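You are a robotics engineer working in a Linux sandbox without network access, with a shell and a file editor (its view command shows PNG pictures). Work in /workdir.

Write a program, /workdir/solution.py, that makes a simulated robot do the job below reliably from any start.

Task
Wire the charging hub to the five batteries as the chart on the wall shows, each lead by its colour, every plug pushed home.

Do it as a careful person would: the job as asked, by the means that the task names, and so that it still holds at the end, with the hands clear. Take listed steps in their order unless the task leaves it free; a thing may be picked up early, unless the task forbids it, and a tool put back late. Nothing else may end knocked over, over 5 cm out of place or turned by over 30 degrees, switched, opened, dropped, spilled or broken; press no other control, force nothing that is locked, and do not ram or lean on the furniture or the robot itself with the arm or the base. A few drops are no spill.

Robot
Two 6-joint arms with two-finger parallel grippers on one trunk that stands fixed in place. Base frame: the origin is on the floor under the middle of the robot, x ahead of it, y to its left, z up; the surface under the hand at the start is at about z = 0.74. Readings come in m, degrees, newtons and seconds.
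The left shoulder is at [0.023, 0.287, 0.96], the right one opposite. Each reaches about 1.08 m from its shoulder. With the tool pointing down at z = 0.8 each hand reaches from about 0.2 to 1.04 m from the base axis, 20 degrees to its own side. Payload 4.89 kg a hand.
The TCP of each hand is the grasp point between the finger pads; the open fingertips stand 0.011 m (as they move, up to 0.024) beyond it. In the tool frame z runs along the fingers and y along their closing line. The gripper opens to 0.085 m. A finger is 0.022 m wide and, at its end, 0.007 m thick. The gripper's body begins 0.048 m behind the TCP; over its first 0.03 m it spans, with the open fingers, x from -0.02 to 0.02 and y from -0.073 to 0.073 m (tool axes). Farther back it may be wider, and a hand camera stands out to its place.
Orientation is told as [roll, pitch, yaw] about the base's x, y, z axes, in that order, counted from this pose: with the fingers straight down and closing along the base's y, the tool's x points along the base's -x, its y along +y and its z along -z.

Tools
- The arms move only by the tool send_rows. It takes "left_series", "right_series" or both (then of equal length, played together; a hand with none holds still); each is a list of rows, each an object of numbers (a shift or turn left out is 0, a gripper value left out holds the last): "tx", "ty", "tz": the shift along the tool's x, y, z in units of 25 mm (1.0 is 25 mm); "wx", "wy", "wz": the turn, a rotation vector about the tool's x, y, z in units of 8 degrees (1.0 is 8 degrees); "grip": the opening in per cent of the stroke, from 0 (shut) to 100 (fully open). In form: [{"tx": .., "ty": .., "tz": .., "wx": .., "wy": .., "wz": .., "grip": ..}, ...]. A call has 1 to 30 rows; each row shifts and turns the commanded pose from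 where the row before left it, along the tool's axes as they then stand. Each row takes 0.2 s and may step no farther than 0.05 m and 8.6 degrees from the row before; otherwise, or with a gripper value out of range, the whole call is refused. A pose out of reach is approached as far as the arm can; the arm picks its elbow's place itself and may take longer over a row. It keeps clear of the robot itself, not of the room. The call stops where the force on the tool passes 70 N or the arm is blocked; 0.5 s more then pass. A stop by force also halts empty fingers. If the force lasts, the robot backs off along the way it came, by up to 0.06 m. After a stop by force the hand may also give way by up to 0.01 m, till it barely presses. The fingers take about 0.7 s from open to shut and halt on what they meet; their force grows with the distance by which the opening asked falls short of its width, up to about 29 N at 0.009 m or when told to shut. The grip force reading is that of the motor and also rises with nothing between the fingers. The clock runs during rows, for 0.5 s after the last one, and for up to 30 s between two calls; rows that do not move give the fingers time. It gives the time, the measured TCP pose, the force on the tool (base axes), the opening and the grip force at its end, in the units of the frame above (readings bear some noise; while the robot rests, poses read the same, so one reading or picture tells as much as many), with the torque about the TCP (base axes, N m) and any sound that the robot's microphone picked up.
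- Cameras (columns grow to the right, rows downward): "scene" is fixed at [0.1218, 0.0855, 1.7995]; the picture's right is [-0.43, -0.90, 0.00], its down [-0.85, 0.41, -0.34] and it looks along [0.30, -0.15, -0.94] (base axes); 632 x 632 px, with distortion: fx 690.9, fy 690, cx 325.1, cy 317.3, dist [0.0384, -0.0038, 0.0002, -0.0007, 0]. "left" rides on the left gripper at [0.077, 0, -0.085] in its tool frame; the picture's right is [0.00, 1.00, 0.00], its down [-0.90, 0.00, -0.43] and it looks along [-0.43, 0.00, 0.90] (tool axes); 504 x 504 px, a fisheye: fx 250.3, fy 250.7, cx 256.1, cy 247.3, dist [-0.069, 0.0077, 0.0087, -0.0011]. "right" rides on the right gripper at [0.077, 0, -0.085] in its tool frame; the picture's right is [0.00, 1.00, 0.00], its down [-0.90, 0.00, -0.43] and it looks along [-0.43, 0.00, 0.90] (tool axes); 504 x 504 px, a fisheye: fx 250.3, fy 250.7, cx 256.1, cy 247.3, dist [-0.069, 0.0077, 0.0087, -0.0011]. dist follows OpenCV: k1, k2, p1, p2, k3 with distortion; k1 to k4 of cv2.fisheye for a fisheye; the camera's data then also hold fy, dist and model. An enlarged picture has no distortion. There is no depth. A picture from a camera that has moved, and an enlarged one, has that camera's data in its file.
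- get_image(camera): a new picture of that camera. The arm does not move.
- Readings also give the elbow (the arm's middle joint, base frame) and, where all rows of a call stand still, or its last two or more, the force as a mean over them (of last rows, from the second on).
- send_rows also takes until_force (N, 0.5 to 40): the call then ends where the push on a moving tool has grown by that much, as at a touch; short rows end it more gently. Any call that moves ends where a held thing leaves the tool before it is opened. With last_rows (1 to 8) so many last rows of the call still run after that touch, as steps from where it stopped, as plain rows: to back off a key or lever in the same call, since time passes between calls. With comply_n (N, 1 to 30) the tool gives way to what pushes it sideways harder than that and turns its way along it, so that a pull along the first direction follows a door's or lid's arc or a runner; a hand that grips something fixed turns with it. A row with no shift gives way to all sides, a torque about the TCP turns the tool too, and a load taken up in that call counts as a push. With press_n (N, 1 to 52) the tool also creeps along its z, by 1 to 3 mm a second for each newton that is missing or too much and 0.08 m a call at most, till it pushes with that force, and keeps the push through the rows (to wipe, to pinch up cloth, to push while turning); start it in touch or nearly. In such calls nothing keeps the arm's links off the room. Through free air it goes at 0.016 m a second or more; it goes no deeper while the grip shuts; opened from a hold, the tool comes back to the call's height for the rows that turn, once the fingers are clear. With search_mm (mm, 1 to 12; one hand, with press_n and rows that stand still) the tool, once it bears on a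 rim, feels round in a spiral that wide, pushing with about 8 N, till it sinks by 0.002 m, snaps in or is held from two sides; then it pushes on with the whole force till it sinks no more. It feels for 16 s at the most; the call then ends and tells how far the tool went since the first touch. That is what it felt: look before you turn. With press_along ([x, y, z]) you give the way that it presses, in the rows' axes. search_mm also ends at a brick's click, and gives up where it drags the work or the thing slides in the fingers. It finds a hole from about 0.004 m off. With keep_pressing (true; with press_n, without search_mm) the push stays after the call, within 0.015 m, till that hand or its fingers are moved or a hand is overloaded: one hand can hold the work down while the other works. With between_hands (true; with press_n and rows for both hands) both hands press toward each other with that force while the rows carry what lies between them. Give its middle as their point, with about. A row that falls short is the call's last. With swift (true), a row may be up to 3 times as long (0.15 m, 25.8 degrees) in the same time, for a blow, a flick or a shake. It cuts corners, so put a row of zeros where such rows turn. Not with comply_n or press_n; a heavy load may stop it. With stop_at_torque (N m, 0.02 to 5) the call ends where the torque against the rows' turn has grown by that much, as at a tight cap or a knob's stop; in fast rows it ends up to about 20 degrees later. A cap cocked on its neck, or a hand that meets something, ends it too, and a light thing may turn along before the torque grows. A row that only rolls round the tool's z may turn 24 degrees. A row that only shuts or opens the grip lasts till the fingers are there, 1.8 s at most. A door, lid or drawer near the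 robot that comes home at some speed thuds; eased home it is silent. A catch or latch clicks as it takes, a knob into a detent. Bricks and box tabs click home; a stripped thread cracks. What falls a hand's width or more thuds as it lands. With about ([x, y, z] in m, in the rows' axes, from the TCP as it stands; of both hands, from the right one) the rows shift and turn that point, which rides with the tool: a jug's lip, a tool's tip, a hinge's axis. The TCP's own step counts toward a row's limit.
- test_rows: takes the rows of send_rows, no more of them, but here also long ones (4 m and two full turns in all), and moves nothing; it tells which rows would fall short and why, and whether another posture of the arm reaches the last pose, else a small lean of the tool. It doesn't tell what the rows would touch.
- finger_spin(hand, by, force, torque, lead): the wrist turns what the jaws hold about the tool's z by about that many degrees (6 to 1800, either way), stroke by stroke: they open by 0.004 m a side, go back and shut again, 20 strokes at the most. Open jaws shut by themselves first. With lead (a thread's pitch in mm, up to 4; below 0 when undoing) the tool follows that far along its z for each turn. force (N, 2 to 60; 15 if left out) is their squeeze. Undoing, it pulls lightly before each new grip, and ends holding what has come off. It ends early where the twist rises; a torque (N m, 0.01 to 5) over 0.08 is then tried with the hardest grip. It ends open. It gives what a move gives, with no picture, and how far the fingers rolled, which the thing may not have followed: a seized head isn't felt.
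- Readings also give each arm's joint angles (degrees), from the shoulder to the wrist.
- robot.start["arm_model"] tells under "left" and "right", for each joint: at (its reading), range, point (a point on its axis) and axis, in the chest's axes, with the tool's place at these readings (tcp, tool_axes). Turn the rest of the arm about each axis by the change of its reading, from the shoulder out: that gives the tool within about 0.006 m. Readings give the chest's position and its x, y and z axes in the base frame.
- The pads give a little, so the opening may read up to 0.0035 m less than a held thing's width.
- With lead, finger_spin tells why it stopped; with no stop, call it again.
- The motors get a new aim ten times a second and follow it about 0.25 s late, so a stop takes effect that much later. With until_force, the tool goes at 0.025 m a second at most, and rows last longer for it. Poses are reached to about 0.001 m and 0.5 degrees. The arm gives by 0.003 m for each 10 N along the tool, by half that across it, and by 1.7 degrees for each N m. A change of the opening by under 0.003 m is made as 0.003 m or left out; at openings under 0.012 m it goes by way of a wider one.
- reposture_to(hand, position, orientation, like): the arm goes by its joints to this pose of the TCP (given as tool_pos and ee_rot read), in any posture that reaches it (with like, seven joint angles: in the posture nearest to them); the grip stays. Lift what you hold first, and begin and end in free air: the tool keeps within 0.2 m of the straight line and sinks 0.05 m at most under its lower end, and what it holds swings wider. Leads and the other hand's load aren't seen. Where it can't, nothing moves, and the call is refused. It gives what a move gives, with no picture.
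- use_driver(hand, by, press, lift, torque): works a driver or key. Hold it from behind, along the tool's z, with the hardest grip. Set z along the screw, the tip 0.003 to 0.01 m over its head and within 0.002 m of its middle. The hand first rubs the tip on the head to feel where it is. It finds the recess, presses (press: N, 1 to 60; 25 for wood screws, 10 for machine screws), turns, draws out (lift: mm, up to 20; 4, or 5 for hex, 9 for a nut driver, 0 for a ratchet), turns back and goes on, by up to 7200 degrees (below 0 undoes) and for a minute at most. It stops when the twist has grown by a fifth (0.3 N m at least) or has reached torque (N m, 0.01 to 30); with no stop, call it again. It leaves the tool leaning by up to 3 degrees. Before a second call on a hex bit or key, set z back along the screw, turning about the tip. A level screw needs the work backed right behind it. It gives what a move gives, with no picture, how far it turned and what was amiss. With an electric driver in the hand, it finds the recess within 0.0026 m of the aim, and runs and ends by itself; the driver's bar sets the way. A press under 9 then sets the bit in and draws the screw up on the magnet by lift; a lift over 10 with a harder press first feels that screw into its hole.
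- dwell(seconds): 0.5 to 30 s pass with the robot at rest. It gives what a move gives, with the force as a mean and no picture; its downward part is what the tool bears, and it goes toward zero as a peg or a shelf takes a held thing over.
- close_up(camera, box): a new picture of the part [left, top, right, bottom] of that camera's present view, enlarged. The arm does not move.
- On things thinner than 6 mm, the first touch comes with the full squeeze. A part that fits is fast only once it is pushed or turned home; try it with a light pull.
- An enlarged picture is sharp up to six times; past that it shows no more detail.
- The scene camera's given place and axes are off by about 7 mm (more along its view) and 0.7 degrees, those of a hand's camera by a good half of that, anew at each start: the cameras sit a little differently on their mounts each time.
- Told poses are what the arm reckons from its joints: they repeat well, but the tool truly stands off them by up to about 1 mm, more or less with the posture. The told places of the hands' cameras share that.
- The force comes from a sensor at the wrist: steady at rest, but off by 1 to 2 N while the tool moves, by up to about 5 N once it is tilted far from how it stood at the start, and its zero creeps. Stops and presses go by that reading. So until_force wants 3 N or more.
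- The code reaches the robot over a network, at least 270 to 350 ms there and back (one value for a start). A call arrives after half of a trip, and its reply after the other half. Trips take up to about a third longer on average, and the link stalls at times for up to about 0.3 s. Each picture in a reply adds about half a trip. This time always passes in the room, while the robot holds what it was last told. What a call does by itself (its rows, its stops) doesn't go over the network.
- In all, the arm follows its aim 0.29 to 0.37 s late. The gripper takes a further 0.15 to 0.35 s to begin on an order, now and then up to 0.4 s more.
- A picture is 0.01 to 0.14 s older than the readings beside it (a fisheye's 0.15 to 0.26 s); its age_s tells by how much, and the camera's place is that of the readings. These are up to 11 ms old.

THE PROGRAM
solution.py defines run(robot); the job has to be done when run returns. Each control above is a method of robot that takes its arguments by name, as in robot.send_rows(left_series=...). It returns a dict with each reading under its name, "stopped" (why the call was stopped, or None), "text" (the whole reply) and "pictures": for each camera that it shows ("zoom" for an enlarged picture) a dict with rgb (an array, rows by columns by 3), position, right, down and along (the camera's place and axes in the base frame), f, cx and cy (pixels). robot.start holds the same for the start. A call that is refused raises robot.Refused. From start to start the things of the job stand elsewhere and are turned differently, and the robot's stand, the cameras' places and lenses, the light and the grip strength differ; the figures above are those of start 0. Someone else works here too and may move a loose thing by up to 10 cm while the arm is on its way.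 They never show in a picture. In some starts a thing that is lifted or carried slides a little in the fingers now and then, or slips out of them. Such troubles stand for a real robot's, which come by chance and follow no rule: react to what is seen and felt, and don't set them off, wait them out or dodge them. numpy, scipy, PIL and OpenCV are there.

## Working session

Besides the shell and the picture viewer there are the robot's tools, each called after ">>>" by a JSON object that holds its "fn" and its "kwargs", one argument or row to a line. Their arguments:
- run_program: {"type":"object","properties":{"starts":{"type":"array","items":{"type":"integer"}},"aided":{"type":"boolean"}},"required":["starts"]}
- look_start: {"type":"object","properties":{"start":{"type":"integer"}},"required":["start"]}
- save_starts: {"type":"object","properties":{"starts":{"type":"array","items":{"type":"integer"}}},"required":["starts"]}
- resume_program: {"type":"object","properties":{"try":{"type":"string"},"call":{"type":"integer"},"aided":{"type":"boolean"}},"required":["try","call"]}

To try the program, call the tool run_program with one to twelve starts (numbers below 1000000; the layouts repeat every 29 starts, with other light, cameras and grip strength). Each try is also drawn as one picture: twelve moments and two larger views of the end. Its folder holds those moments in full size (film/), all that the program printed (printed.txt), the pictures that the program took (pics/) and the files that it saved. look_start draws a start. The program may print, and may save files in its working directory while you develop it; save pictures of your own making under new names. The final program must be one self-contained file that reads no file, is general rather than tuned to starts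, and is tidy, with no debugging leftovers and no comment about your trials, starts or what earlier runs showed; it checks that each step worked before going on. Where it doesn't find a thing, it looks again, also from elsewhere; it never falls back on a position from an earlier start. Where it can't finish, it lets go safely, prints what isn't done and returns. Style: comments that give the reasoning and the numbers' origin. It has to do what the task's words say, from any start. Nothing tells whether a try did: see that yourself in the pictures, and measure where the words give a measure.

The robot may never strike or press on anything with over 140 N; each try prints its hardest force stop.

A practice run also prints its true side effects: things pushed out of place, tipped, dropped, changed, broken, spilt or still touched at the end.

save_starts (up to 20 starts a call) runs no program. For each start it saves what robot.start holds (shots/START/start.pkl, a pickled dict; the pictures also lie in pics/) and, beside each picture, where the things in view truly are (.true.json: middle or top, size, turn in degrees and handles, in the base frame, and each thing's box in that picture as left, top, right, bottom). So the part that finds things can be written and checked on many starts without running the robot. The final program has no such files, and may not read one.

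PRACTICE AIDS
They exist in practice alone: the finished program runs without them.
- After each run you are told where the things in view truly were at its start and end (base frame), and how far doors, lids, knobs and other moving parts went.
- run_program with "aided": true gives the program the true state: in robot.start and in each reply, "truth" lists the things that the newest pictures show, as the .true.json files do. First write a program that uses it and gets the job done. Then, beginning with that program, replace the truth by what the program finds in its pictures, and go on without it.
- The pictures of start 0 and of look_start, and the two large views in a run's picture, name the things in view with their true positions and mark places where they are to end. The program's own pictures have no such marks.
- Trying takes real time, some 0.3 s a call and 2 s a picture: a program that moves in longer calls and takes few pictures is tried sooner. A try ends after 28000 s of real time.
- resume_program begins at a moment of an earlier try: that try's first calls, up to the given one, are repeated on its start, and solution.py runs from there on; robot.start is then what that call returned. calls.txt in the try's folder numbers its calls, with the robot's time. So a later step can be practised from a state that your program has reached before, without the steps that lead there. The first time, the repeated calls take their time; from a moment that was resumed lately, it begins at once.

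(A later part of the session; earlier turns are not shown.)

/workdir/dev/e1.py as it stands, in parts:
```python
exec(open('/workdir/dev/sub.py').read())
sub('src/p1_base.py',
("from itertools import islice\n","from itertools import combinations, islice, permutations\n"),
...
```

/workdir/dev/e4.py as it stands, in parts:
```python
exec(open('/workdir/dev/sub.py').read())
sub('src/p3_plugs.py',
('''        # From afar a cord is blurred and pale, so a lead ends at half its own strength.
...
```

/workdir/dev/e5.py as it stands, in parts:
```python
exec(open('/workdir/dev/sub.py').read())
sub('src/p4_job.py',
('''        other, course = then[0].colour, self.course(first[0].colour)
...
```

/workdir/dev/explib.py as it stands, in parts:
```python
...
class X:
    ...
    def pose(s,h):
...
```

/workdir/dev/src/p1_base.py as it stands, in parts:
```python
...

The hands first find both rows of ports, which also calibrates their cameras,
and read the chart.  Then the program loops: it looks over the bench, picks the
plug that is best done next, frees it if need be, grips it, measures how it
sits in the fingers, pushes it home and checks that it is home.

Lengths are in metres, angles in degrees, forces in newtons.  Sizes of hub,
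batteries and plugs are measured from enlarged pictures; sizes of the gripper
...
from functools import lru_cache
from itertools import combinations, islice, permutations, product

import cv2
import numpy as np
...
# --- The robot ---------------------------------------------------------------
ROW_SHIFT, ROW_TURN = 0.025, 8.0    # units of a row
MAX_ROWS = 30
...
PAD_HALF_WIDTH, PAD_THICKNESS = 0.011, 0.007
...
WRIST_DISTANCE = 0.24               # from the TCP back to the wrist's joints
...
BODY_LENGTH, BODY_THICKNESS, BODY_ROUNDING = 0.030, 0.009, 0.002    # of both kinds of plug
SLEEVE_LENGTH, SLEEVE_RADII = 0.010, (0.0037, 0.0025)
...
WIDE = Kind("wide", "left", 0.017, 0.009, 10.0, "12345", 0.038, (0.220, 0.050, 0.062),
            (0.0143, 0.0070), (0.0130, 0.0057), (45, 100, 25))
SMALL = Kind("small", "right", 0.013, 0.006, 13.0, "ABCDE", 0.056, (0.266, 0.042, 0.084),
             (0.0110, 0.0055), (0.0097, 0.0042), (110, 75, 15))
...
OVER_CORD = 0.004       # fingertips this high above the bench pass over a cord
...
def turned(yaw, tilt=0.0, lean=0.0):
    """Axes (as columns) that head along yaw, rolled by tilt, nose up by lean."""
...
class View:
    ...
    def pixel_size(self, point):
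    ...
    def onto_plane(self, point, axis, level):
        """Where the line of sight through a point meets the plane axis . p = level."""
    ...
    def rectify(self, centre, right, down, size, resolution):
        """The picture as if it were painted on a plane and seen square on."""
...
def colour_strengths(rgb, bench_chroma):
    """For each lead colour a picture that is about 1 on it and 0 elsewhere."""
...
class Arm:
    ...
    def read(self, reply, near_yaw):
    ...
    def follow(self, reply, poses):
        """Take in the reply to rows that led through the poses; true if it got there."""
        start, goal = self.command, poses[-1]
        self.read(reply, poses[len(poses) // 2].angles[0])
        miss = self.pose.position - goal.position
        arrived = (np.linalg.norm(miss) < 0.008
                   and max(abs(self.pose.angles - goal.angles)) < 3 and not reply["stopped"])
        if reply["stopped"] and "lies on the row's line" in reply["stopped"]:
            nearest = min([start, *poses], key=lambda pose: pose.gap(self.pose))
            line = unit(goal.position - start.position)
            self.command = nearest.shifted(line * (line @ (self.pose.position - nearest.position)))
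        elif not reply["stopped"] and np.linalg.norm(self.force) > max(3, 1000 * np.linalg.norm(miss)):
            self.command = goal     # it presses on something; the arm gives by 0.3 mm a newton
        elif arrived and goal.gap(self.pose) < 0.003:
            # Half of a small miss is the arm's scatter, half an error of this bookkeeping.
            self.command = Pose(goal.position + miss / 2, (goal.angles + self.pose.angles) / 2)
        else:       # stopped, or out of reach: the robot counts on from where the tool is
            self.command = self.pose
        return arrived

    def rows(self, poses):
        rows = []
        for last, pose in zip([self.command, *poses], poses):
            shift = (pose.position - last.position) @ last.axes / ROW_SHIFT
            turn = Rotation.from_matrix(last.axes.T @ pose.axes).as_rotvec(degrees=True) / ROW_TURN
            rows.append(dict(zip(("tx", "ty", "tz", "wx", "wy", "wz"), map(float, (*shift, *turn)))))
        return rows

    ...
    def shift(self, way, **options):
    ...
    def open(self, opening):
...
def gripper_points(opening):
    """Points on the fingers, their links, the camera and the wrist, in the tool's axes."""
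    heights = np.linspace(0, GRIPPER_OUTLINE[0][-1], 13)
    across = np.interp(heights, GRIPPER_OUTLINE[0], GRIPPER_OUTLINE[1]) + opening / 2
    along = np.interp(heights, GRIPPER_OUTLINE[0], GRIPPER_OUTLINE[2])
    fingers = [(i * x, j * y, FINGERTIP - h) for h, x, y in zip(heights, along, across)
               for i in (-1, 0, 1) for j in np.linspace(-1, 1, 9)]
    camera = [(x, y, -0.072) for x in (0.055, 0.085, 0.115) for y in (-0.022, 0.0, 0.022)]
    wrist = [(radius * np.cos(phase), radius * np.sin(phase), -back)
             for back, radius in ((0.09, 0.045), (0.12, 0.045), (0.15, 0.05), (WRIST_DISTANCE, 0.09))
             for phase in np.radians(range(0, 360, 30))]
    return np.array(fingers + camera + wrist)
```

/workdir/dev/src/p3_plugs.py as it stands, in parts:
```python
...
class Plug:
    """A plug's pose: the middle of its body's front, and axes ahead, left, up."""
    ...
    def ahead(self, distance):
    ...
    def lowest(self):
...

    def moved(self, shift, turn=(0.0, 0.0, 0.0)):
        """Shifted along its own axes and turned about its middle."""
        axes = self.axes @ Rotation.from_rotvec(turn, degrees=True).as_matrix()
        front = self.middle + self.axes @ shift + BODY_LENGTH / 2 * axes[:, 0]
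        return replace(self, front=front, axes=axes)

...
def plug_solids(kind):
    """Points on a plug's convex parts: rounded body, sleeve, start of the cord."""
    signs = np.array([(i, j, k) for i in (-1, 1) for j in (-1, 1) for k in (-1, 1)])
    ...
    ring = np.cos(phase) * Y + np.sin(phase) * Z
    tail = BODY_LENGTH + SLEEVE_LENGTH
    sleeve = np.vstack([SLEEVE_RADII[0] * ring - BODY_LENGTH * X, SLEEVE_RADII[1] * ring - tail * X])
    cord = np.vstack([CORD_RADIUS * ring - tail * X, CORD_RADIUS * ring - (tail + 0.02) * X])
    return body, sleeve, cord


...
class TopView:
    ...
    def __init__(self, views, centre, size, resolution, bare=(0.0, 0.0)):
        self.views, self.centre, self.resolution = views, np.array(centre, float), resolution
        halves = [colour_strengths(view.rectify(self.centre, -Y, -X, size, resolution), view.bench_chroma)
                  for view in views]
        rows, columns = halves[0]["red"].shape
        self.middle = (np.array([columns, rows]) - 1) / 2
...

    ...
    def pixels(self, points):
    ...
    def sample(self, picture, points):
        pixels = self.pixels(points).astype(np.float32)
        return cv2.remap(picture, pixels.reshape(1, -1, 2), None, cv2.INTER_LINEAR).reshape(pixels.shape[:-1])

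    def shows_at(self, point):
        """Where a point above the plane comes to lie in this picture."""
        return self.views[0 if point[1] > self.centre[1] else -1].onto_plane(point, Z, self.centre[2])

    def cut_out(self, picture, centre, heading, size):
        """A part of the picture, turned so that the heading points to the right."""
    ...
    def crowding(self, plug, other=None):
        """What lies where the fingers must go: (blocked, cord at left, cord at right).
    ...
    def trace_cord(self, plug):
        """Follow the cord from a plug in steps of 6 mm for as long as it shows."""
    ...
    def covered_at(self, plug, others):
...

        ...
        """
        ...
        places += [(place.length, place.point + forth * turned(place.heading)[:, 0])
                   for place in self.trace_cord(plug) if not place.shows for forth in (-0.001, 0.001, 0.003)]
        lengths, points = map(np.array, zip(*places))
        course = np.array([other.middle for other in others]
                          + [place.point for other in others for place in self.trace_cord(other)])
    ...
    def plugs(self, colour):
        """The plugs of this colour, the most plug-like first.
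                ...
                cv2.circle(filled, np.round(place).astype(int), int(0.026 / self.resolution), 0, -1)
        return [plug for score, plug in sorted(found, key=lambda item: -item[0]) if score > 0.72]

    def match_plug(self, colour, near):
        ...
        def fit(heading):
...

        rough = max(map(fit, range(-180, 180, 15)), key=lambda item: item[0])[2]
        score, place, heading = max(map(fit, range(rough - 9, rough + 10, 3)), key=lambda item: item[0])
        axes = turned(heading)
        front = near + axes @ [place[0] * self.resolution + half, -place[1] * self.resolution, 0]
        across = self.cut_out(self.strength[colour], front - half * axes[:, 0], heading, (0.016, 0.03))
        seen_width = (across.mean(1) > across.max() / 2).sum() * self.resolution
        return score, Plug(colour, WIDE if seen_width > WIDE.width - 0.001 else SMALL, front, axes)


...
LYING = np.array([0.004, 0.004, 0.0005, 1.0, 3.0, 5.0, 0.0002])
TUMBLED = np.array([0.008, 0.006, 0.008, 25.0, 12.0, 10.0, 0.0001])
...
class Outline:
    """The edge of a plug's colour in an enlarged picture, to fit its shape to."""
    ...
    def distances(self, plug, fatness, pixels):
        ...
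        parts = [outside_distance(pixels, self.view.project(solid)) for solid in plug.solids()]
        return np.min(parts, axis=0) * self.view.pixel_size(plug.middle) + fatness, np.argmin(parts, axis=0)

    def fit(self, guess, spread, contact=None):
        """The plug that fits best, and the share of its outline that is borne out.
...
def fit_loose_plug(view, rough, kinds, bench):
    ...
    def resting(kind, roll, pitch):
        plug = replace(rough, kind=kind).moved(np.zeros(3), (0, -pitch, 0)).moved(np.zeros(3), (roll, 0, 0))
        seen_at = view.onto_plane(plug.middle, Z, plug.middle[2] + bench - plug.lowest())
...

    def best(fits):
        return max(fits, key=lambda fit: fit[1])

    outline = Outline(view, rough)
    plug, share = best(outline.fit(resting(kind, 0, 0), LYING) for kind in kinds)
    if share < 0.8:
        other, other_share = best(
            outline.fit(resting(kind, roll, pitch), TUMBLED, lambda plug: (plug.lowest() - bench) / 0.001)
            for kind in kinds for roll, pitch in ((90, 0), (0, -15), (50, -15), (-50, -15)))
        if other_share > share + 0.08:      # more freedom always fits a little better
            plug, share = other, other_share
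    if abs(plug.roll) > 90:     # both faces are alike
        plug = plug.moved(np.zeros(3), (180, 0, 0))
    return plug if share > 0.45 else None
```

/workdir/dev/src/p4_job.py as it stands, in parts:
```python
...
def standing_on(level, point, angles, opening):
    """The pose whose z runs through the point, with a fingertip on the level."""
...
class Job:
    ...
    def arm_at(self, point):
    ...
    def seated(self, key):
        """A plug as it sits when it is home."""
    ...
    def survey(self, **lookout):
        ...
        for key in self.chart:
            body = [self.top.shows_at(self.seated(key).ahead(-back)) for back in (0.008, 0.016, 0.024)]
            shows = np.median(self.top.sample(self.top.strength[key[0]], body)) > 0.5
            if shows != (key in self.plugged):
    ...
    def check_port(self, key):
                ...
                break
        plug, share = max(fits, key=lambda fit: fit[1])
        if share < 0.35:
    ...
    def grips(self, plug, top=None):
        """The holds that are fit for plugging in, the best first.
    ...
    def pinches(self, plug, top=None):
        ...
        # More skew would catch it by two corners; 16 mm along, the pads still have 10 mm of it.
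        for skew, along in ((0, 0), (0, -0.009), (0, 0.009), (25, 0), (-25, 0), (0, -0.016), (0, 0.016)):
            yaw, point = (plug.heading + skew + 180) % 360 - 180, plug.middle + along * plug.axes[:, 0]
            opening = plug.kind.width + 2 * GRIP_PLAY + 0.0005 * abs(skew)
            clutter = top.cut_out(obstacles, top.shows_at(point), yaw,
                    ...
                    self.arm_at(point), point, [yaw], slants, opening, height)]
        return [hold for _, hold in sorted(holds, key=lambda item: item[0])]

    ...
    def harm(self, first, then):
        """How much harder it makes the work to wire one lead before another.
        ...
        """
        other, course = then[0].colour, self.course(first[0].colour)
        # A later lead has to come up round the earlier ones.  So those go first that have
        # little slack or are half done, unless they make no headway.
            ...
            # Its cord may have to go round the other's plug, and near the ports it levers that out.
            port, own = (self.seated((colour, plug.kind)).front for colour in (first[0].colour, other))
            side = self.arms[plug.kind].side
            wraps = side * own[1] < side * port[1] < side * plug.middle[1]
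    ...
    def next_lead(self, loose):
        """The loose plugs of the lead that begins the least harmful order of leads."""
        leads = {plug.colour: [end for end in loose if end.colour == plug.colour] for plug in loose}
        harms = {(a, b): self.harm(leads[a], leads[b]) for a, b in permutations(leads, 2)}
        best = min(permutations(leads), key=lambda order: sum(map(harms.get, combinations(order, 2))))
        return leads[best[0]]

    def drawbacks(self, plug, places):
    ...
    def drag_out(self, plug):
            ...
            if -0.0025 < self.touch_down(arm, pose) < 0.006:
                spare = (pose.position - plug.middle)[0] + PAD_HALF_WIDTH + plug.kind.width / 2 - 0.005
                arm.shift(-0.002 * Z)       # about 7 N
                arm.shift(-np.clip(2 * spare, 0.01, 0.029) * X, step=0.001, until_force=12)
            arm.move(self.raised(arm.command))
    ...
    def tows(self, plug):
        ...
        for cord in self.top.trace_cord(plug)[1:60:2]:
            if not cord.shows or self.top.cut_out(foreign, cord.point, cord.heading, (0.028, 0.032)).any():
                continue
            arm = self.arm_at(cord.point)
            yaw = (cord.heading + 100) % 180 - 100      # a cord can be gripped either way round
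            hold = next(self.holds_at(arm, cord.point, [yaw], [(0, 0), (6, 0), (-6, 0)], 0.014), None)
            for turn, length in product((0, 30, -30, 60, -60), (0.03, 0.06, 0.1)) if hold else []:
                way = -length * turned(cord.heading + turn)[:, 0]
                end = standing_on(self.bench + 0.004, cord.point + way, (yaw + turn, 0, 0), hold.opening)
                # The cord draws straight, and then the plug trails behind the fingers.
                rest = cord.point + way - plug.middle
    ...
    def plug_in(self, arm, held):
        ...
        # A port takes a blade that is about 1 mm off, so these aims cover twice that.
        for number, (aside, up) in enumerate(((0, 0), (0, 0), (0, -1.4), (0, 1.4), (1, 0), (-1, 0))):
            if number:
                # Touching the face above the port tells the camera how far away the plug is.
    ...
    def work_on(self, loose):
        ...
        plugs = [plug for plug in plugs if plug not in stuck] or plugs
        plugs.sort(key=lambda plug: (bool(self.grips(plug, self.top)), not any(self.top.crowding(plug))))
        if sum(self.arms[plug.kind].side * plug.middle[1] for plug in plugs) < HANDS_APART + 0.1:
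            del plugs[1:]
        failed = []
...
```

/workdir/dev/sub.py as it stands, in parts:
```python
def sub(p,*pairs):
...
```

```bash
cd /workdir/dev; cat > /tmp/ed.py <<'E'
exec(open('/workdir/dev/sub.py').read())
sub('src/p1_base.py',
('''The hands first find both rows of ports, which also calibrates their cameras,
and read the chart.  Then the program loops: it looks over the bench, picks the
plug that is best done next, frees it if need be, grips it, measures how it
sits in the fingers, pushes it home and checks that it is home.
''','''The hands first find both rows of ports, which also calibrates their cameras,
and read the chart.  Then the program loops: it looks over the bench, picks the
lead that is best done next and frees its plugs if need be.  Each hand grips one
of them, measures how it sits in the fingers and pushes it home.  At the end a
close look at all ports shows whether a plug has to be pushed in again.
'''),
('''        miss = self.pose.position - goal.position
        arrived = (np.linalg.norm(miss) < 0.008
                   and max(abs(self.pose.angles - goal.angles)) < 3 and not reply["stopped"])
        if reply["stopped"] and "lies on the row's line" in reply["stopped"]:
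''','''        miss, stopped = self.pose.position - goal.position, reply["stopped"]
        arrived = (np.linalg.norm(miss) < 0.008
                   and max(abs(self.pose.angles - goal.angles)) < 3 and not stopped)
        if stopped and "lies on the row's line" in stopped:     # as after a touch
'''),
('''        elif not reply["stopped"] and np''','''        elif not stopped and np'''),
('''            rows.append(dict(zip(("tx", "ty", "tz", "wx", "wy", "wz"), map(float, (*shift, *turn)))))
''','''            rows.append(dict(zip(ROW_KEYS, map(float, (*shift, *turn)))))
'''),
('''ROW_SHIFT, ROW_TURN =''','''ROW_KEYS = ("tx", "ty", "tz", "wx", "wy", "wz")
ROW_SHIFT, ROW_TURN ='''),
('''    wrist = [(radius * np.cos(phase), radius * np.sin(phase), -back)
             for back, radius in ((0.09, 0.045), (0.12, 0.045), (0.15, 0.05), (WRIST_DISTANCE, 0.09))
             for phase in np.radians(range(0, 360, 30))]
''','''    rings = ((0.09, 0.045), (0.12, 0.045), (0.15, 0.05), (WRIST_DISTANCE, 0.09))
    wrist = [(radius * np.cos(phase), radius * np.sin(phase), -back)
             for back, radius in rings for phase in np.radians(range(0, 360, 30))]
'''))
sub('src/p3_plugs.py',
('''    def moved(self, shift, turn=(0.0, 0.0, 0.0)):''','''    def moved(self, shift=(0.0, 0.0, 0.0), turn=(0.0, 0.0, 0.0)):'''),
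('''    sleeve = np.vstack([SLEEVE_RADII[0] * ring - BODY_LENGTH * X, SLEEVE_RADII[1] * ring - tail * X])
''','''    sleeve = np.vstack([SLEEVE_RADII[0] * ring - BODY_LENGTH * X,
                        SLEEVE_RADII[1] * ring - tail * X])
'''),
('''        halves = [colour_strengths(view.rectify(self.centre, -Y, -X, size, resolution), view.bench_chroma)
                  for view in views]
''','''        halves = [colour_strengths(view.rectify(self.centre, -Y, -X, size, resolution),
                                   view.bench_chroma) for view in views]
'''),
('''        return cv2.remap(picture, pixels.reshape(1, -1, 2), None, cv2.INTER_LINEAR).reshape(pixels.shape[:-1])
''','''        values = cv2.remap(picture, pixels.reshape(1, -1, 2), None, cv2.INTER_LINEAR)
        return values.reshape(pixels.shape[:-1])
'''),
('''        return self.views[0 if point[1] > self.centre[1] else -1].onto_plane(point, Z, self.centre[2])
''','''        view = self.views[0 if point[1] > self.centre[1] else -1]
        return view.onto_plane(point, Z, self.centre[2])
'''),
('''                   for place in self.trace_cord(plug) if not place.shows for forth in (-0.001, 0.001, 0.003)]
''','''                   for place in self.trace_cord(plug) if not place.shows
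                   for forth in (-0.001, 0.001, 0.003)]
'''),
('''        rough = max(map(fit, range(-180, 180, 15)), key=lambda item: item[0])[2]
        score, place, heading = max(map(fit, range(rough - 9, rough + 10, 3)), key=lambda item: item[0])
        axes = turned(heading)
        front = near + axes @ [place[0] * self.resolution + half, -place[1] * self.resolution, 0]
        across = self.cut_out(self.strength[colour], front - half * axes[:, 0], heading, (0.016, 0.03))
        seen_width = (across.mean(1) > across.max() / 2).sum() * self.resolution
        return score, Plug(colour, WIDE if seen_width > WIDE.width - 0.001 else SMALL, front, axes)
''','''        rough = max(map(fit, range(-180, 180, 15)), key=itemgetter(0))[2]
        score, place, heading = max(map(fit, range(rough - 9, rough + 10, 3)), key=itemgetter(0))
        axes = turned(heading)
        middle = near + axes @ [place[0], -place[1], 0] * self.resolution
        across = self.cut_out(self.strength[colour], middle, heading, (0.016, 0.03))
        seen_width = (across.mean(1) > across.max() / 2).sum() * self.resolution
        kind = WIDE if seen_width > WIDE.width - 0.001 else SMALL
        return score, Plug(colour, kind, middle + half * axes[:, 0], axes)
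'''),
('''        return np.min(parts, axis=0) * self.view.pixel_size(plug.middle) + fatness, np.argmin(parts, axis=0)
''','''        scale = self.view.pixel_size(plug.middle)
        return np.min(parts, axis=0) * scale + fatness, np.argmin(parts, axis=0)
'''),
('''.moved(np.zeros(3), (0, -pitch, 0)).moved(np.zeros(3), (roll, 0, 0))''','''.moved(turn=(0, -pitch, 0)).moved(turn=(roll, 0, 0))'''),
('''    def best(fits):
        return max(fits, key=lambda fit: fit[1])

    outline = Outline(view, rough)
    plug, share = best(outline.fit(resting(kind, 0, 0), LYING) for kind in kinds)
    if share < 0.8:
        other, other_share = best(
            outline.fit(resting(kind, roll, pitch), TUMBLED, lambda plug: (plug.lowest() - bench) / 0.001)
            for kind in kinds for roll, pitch in ((90, 0), (0, -15), (50, -15), (-50, -15)))
''','''    def contact(plug):
        return (plug.lowest() - bench) / 0.001

    def best(fits):
        return max(fits, key=itemgetter(1))

    outline = Outline(view, rough)
    plug, share = best(outline.fit(resting(kind, 0, 0), LYING) for kind in kinds)
    if share < 0.8:
        other, other_share = best(
            outline.fit(resting(kind, roll, pitch), TUMBLED, contact)
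            for kind in kinds for roll, pitch in ((90, 0), (0, -15), (50, -15), (-50, -15)))
'''),
('''plug.moved(np.zeros(3), (180, 0, 0))''','''plug.moved(turn=(180, 0, 0))'''),
('''        return [plug for score, plug in sorted(found, key=lambda item: -item[0]) if score > 0.72]
''','''        found.sort(key=itemgetter(0), reverse=True)
        return [plug for score, plug in found if score > 0.72]
'''))
sub('src/p1_base.py',('''from itertools import combinations, islice, permutations, product
''','''from itertools import combinations, islice, permutations, product
from operator import itemgetter
'''))
sub('src/p4_job.py',
('''            body = [self.top.shows_at(self.seated(key).ahead(-back)) for back in (0.008, 0.016, 0.024)]
''','''            seated = self.seated(key)
            body = [self.top.shows_at(seated.ahead(-back)) for back in (0.008, 0.016, 0.024)]
'''),
('''max(fits, key=lambda fit: fit[1])''','''max(fits, key=itemgetter(1))'''),
('''        for skew, along in ((0, 0), (0, -0.009), (0, 0.009), (25, 0), (-25, 0), (0, -0.016), (0, 0.016)):
            yaw, point = (plug.heading + skew + 180) % 360 - 180, plug.middle + along * plug.axes[:, 0]
''','''        for skew, along in ((0, 0), (0, -9), (0, 9), (25, 0), (-25, 0), (0, -16), (0, 16)):
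            yaw = (plug.heading + skew + 180) % 360 - 180
            point = plug.middle + 0.001 * along * plug.axes[:, 0]
'''),
('''sorted(holds, key=lambda item: item[0])''','''sorted(holds, key=itemgetter(0))'''),
('''        other, course = then[0].colour, self.course(first[0].colour)
''','''        colour, other = first[0].colour, then[0].colour
        course = self.course(colour)
'''),
('''            port, own = (self.seated((colour, plug.kind)).front for colour in (first[0].colour, other))
''','''            port, own = self.seated((colour, plug.kind)).front, self.seated(plug.key).front
'''),
('''        leads = {plug.colour: [end for end in loose if end.colour == plug.colour] for plug in loose}
        harms = {(a, b): self.harm(leads[a], leads[b]) for a, b in permutations(leads, 2)}
        best = min(permutations(leads), key=lambda order: sum(map(harms.get, combinations(order, 2))))
''','''        leads = {plug.colour: [end for end in loose if end.colour == plug.colour] for plug in loose}
        harms = {(a, b): self.harm(leads[a], leads[b]) for a, b in permutations(leads, 2)}
        best = min(permutations(leads),
                   key=lambda order: sum(harms[pair] for pair in combinations(order, 2)))
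'''),
('''                spare = (pose.position - plug.middle)[0] + PAD_HALF_WIDTH + plug.kind.width / 2 - 0.005
''','''                overlap = (pose.position - plug.middle)[0] + PAD_HALF_WIDTH + plug.kind.width / 2
                stroke = np.clip(2 * (overlap - 0.005), 0.01, 0.029)    # they slip half of it
'''),
('''arm.shift(-np.clip(2 * spare, 0.01, 0.029) * X, step''','''arm.shift(-stroke * X, step'''),
('''            if not cord.shows or self.top.cut_out(foreign, cord.point, cord.heading, (0.028, 0.032)).any():
                continue
            arm = self.arm_at(cord.point)
''','''            clutter = self.top.cut_out(foreign, cord.point, cord.heading, (0.028, 0.032))
            if not cord.shows or clutter.any():
                continue
            arm, slants = self.arm_at(cord.point), [(0, 0), (6, 0), (-6, 0)]
'''),
('''[yaw], [(0, 0), (6, 0), (-6, 0)], 0.014), None)''','''[yaw], slants, 0.014), None)'''),
('''                end = standing_on(self.bench + 0.004, cord.point + way, (yaw + turn, 0, 0), hold.opening)
''','''                end = standing_on(self.bench + OVER_CORD, cord.point + way, (yaw + turn, 0, 0),
                                  hold.opening)
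'''),
('''        for number, (aside, up) in enumerate(((0, 0), (0, 0), (0, -1.4), (0, 1.4), (1, 0), (-1, 0))):
''','''        aims = ((0, 0), (0, 0), (0, -1.4), (0, 1.4), (1, 0), (-1, 0))
        for number, (aside, up) in enumerate(aims):
'''),
('''        plugs.sort(key=lambda plug: (bool(self.grips(plug, self.top)), not any(self.top.crowding(plug))))
''','''        plugs.sort(key=lambda plug: (bool(self.grips(plug, self.top)),
                                     not any(self.top.crowding(plug))))
'''))
E
python /tmp/ed.py; awk 'length>100{print FILENAME":"FNR": "$0}' src/*.py; cd ..; python dev/order.py | md5sum; python dev/order.py | head -5; cat > dev/lint.py <<'E'
import ast,re,sys
s=open('/workdir/solution.py').read(); t=ast.parse(s)
names=set()
for n in ast.walk(t):
    if isinstance(n,(ast.FunctionDef,ast.ClassDef)): names.add(n.name)
    if isinstance(n,ast.Name) and isinstance(n.ctx,ast.Store): names.add(n.id)
    if isinstance(n,ast.Attribute) and isinstance(n.ctx,ast.Store): names.add(n.attr)
    if isinstance(n,ast.alias): names.add(n.asname or n.name)
for n in sorted(names):
    if len(re.findall(r'\b'+n+r'\b',s))<2: print('unused',n)
for f in ast.walk(t):
    if isinstance(f,ast.FunctionDef):
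        st={n.id for n in ast.walk(f) if isinstance(n,ast.Name) and isinstance(n.ctx,ast.Store)}|{a.arg for a in f.args.args}
        ld={n.id for n in ast.walk(f) if isinstance(n,ast.Name) and isinstance(n.ctx,ast.Load)}
        if st-ld-{'_','self'}: print(f.name,st-ld-{'_','self'})
import builtins
allst=names|{a.arg for f in ast.walk(t) if isinstance(f,(ast.FunctionDef,ast.Lambda)) for a in [*f.args.args,f.args.vararg,f.args.kwarg,*f.args.kwonlyargs] if a}|set(dir(builtins))|{h.name for h in ast.walk(t) if isinstance(h,ast.ExceptHandler)}
print('undefined',{n.id for n in ast.walk(t) if isinstance(n,ast.Name)}-allst)
E
dev/build.sh; python dev/lint.py; dev/build.sh dev/dbg0.py dev/dbg.py; rm -rf dev/src_042; cp -r dev/src dev/src_042
```

```text
151e9f8dc780c319edd3a9d539390e44  -
041_start6 rygob 6.7 r>bW(-202):1.0 o>bW(-202):0.4 | nogrip [] 0.6
034_start9 ygrob 9.9  | nogrip ['rS', 'yW'] 0.5
034_start8 yrgob 12.8 y>oS(-128):0.9 | nogrip ['yW', 'yS'] 0.5
034_start7 rgyob 20.5 r>oS(-126):0.5 y>oS(-126):1.0 | nogrip ['rW', 'yS'] 0.5
034_start5 rygob 12.6 r>gW(-149):1.0 | nogrip ['rW', 'yS'] 0.6
presses {'top'}
undefined set()
```

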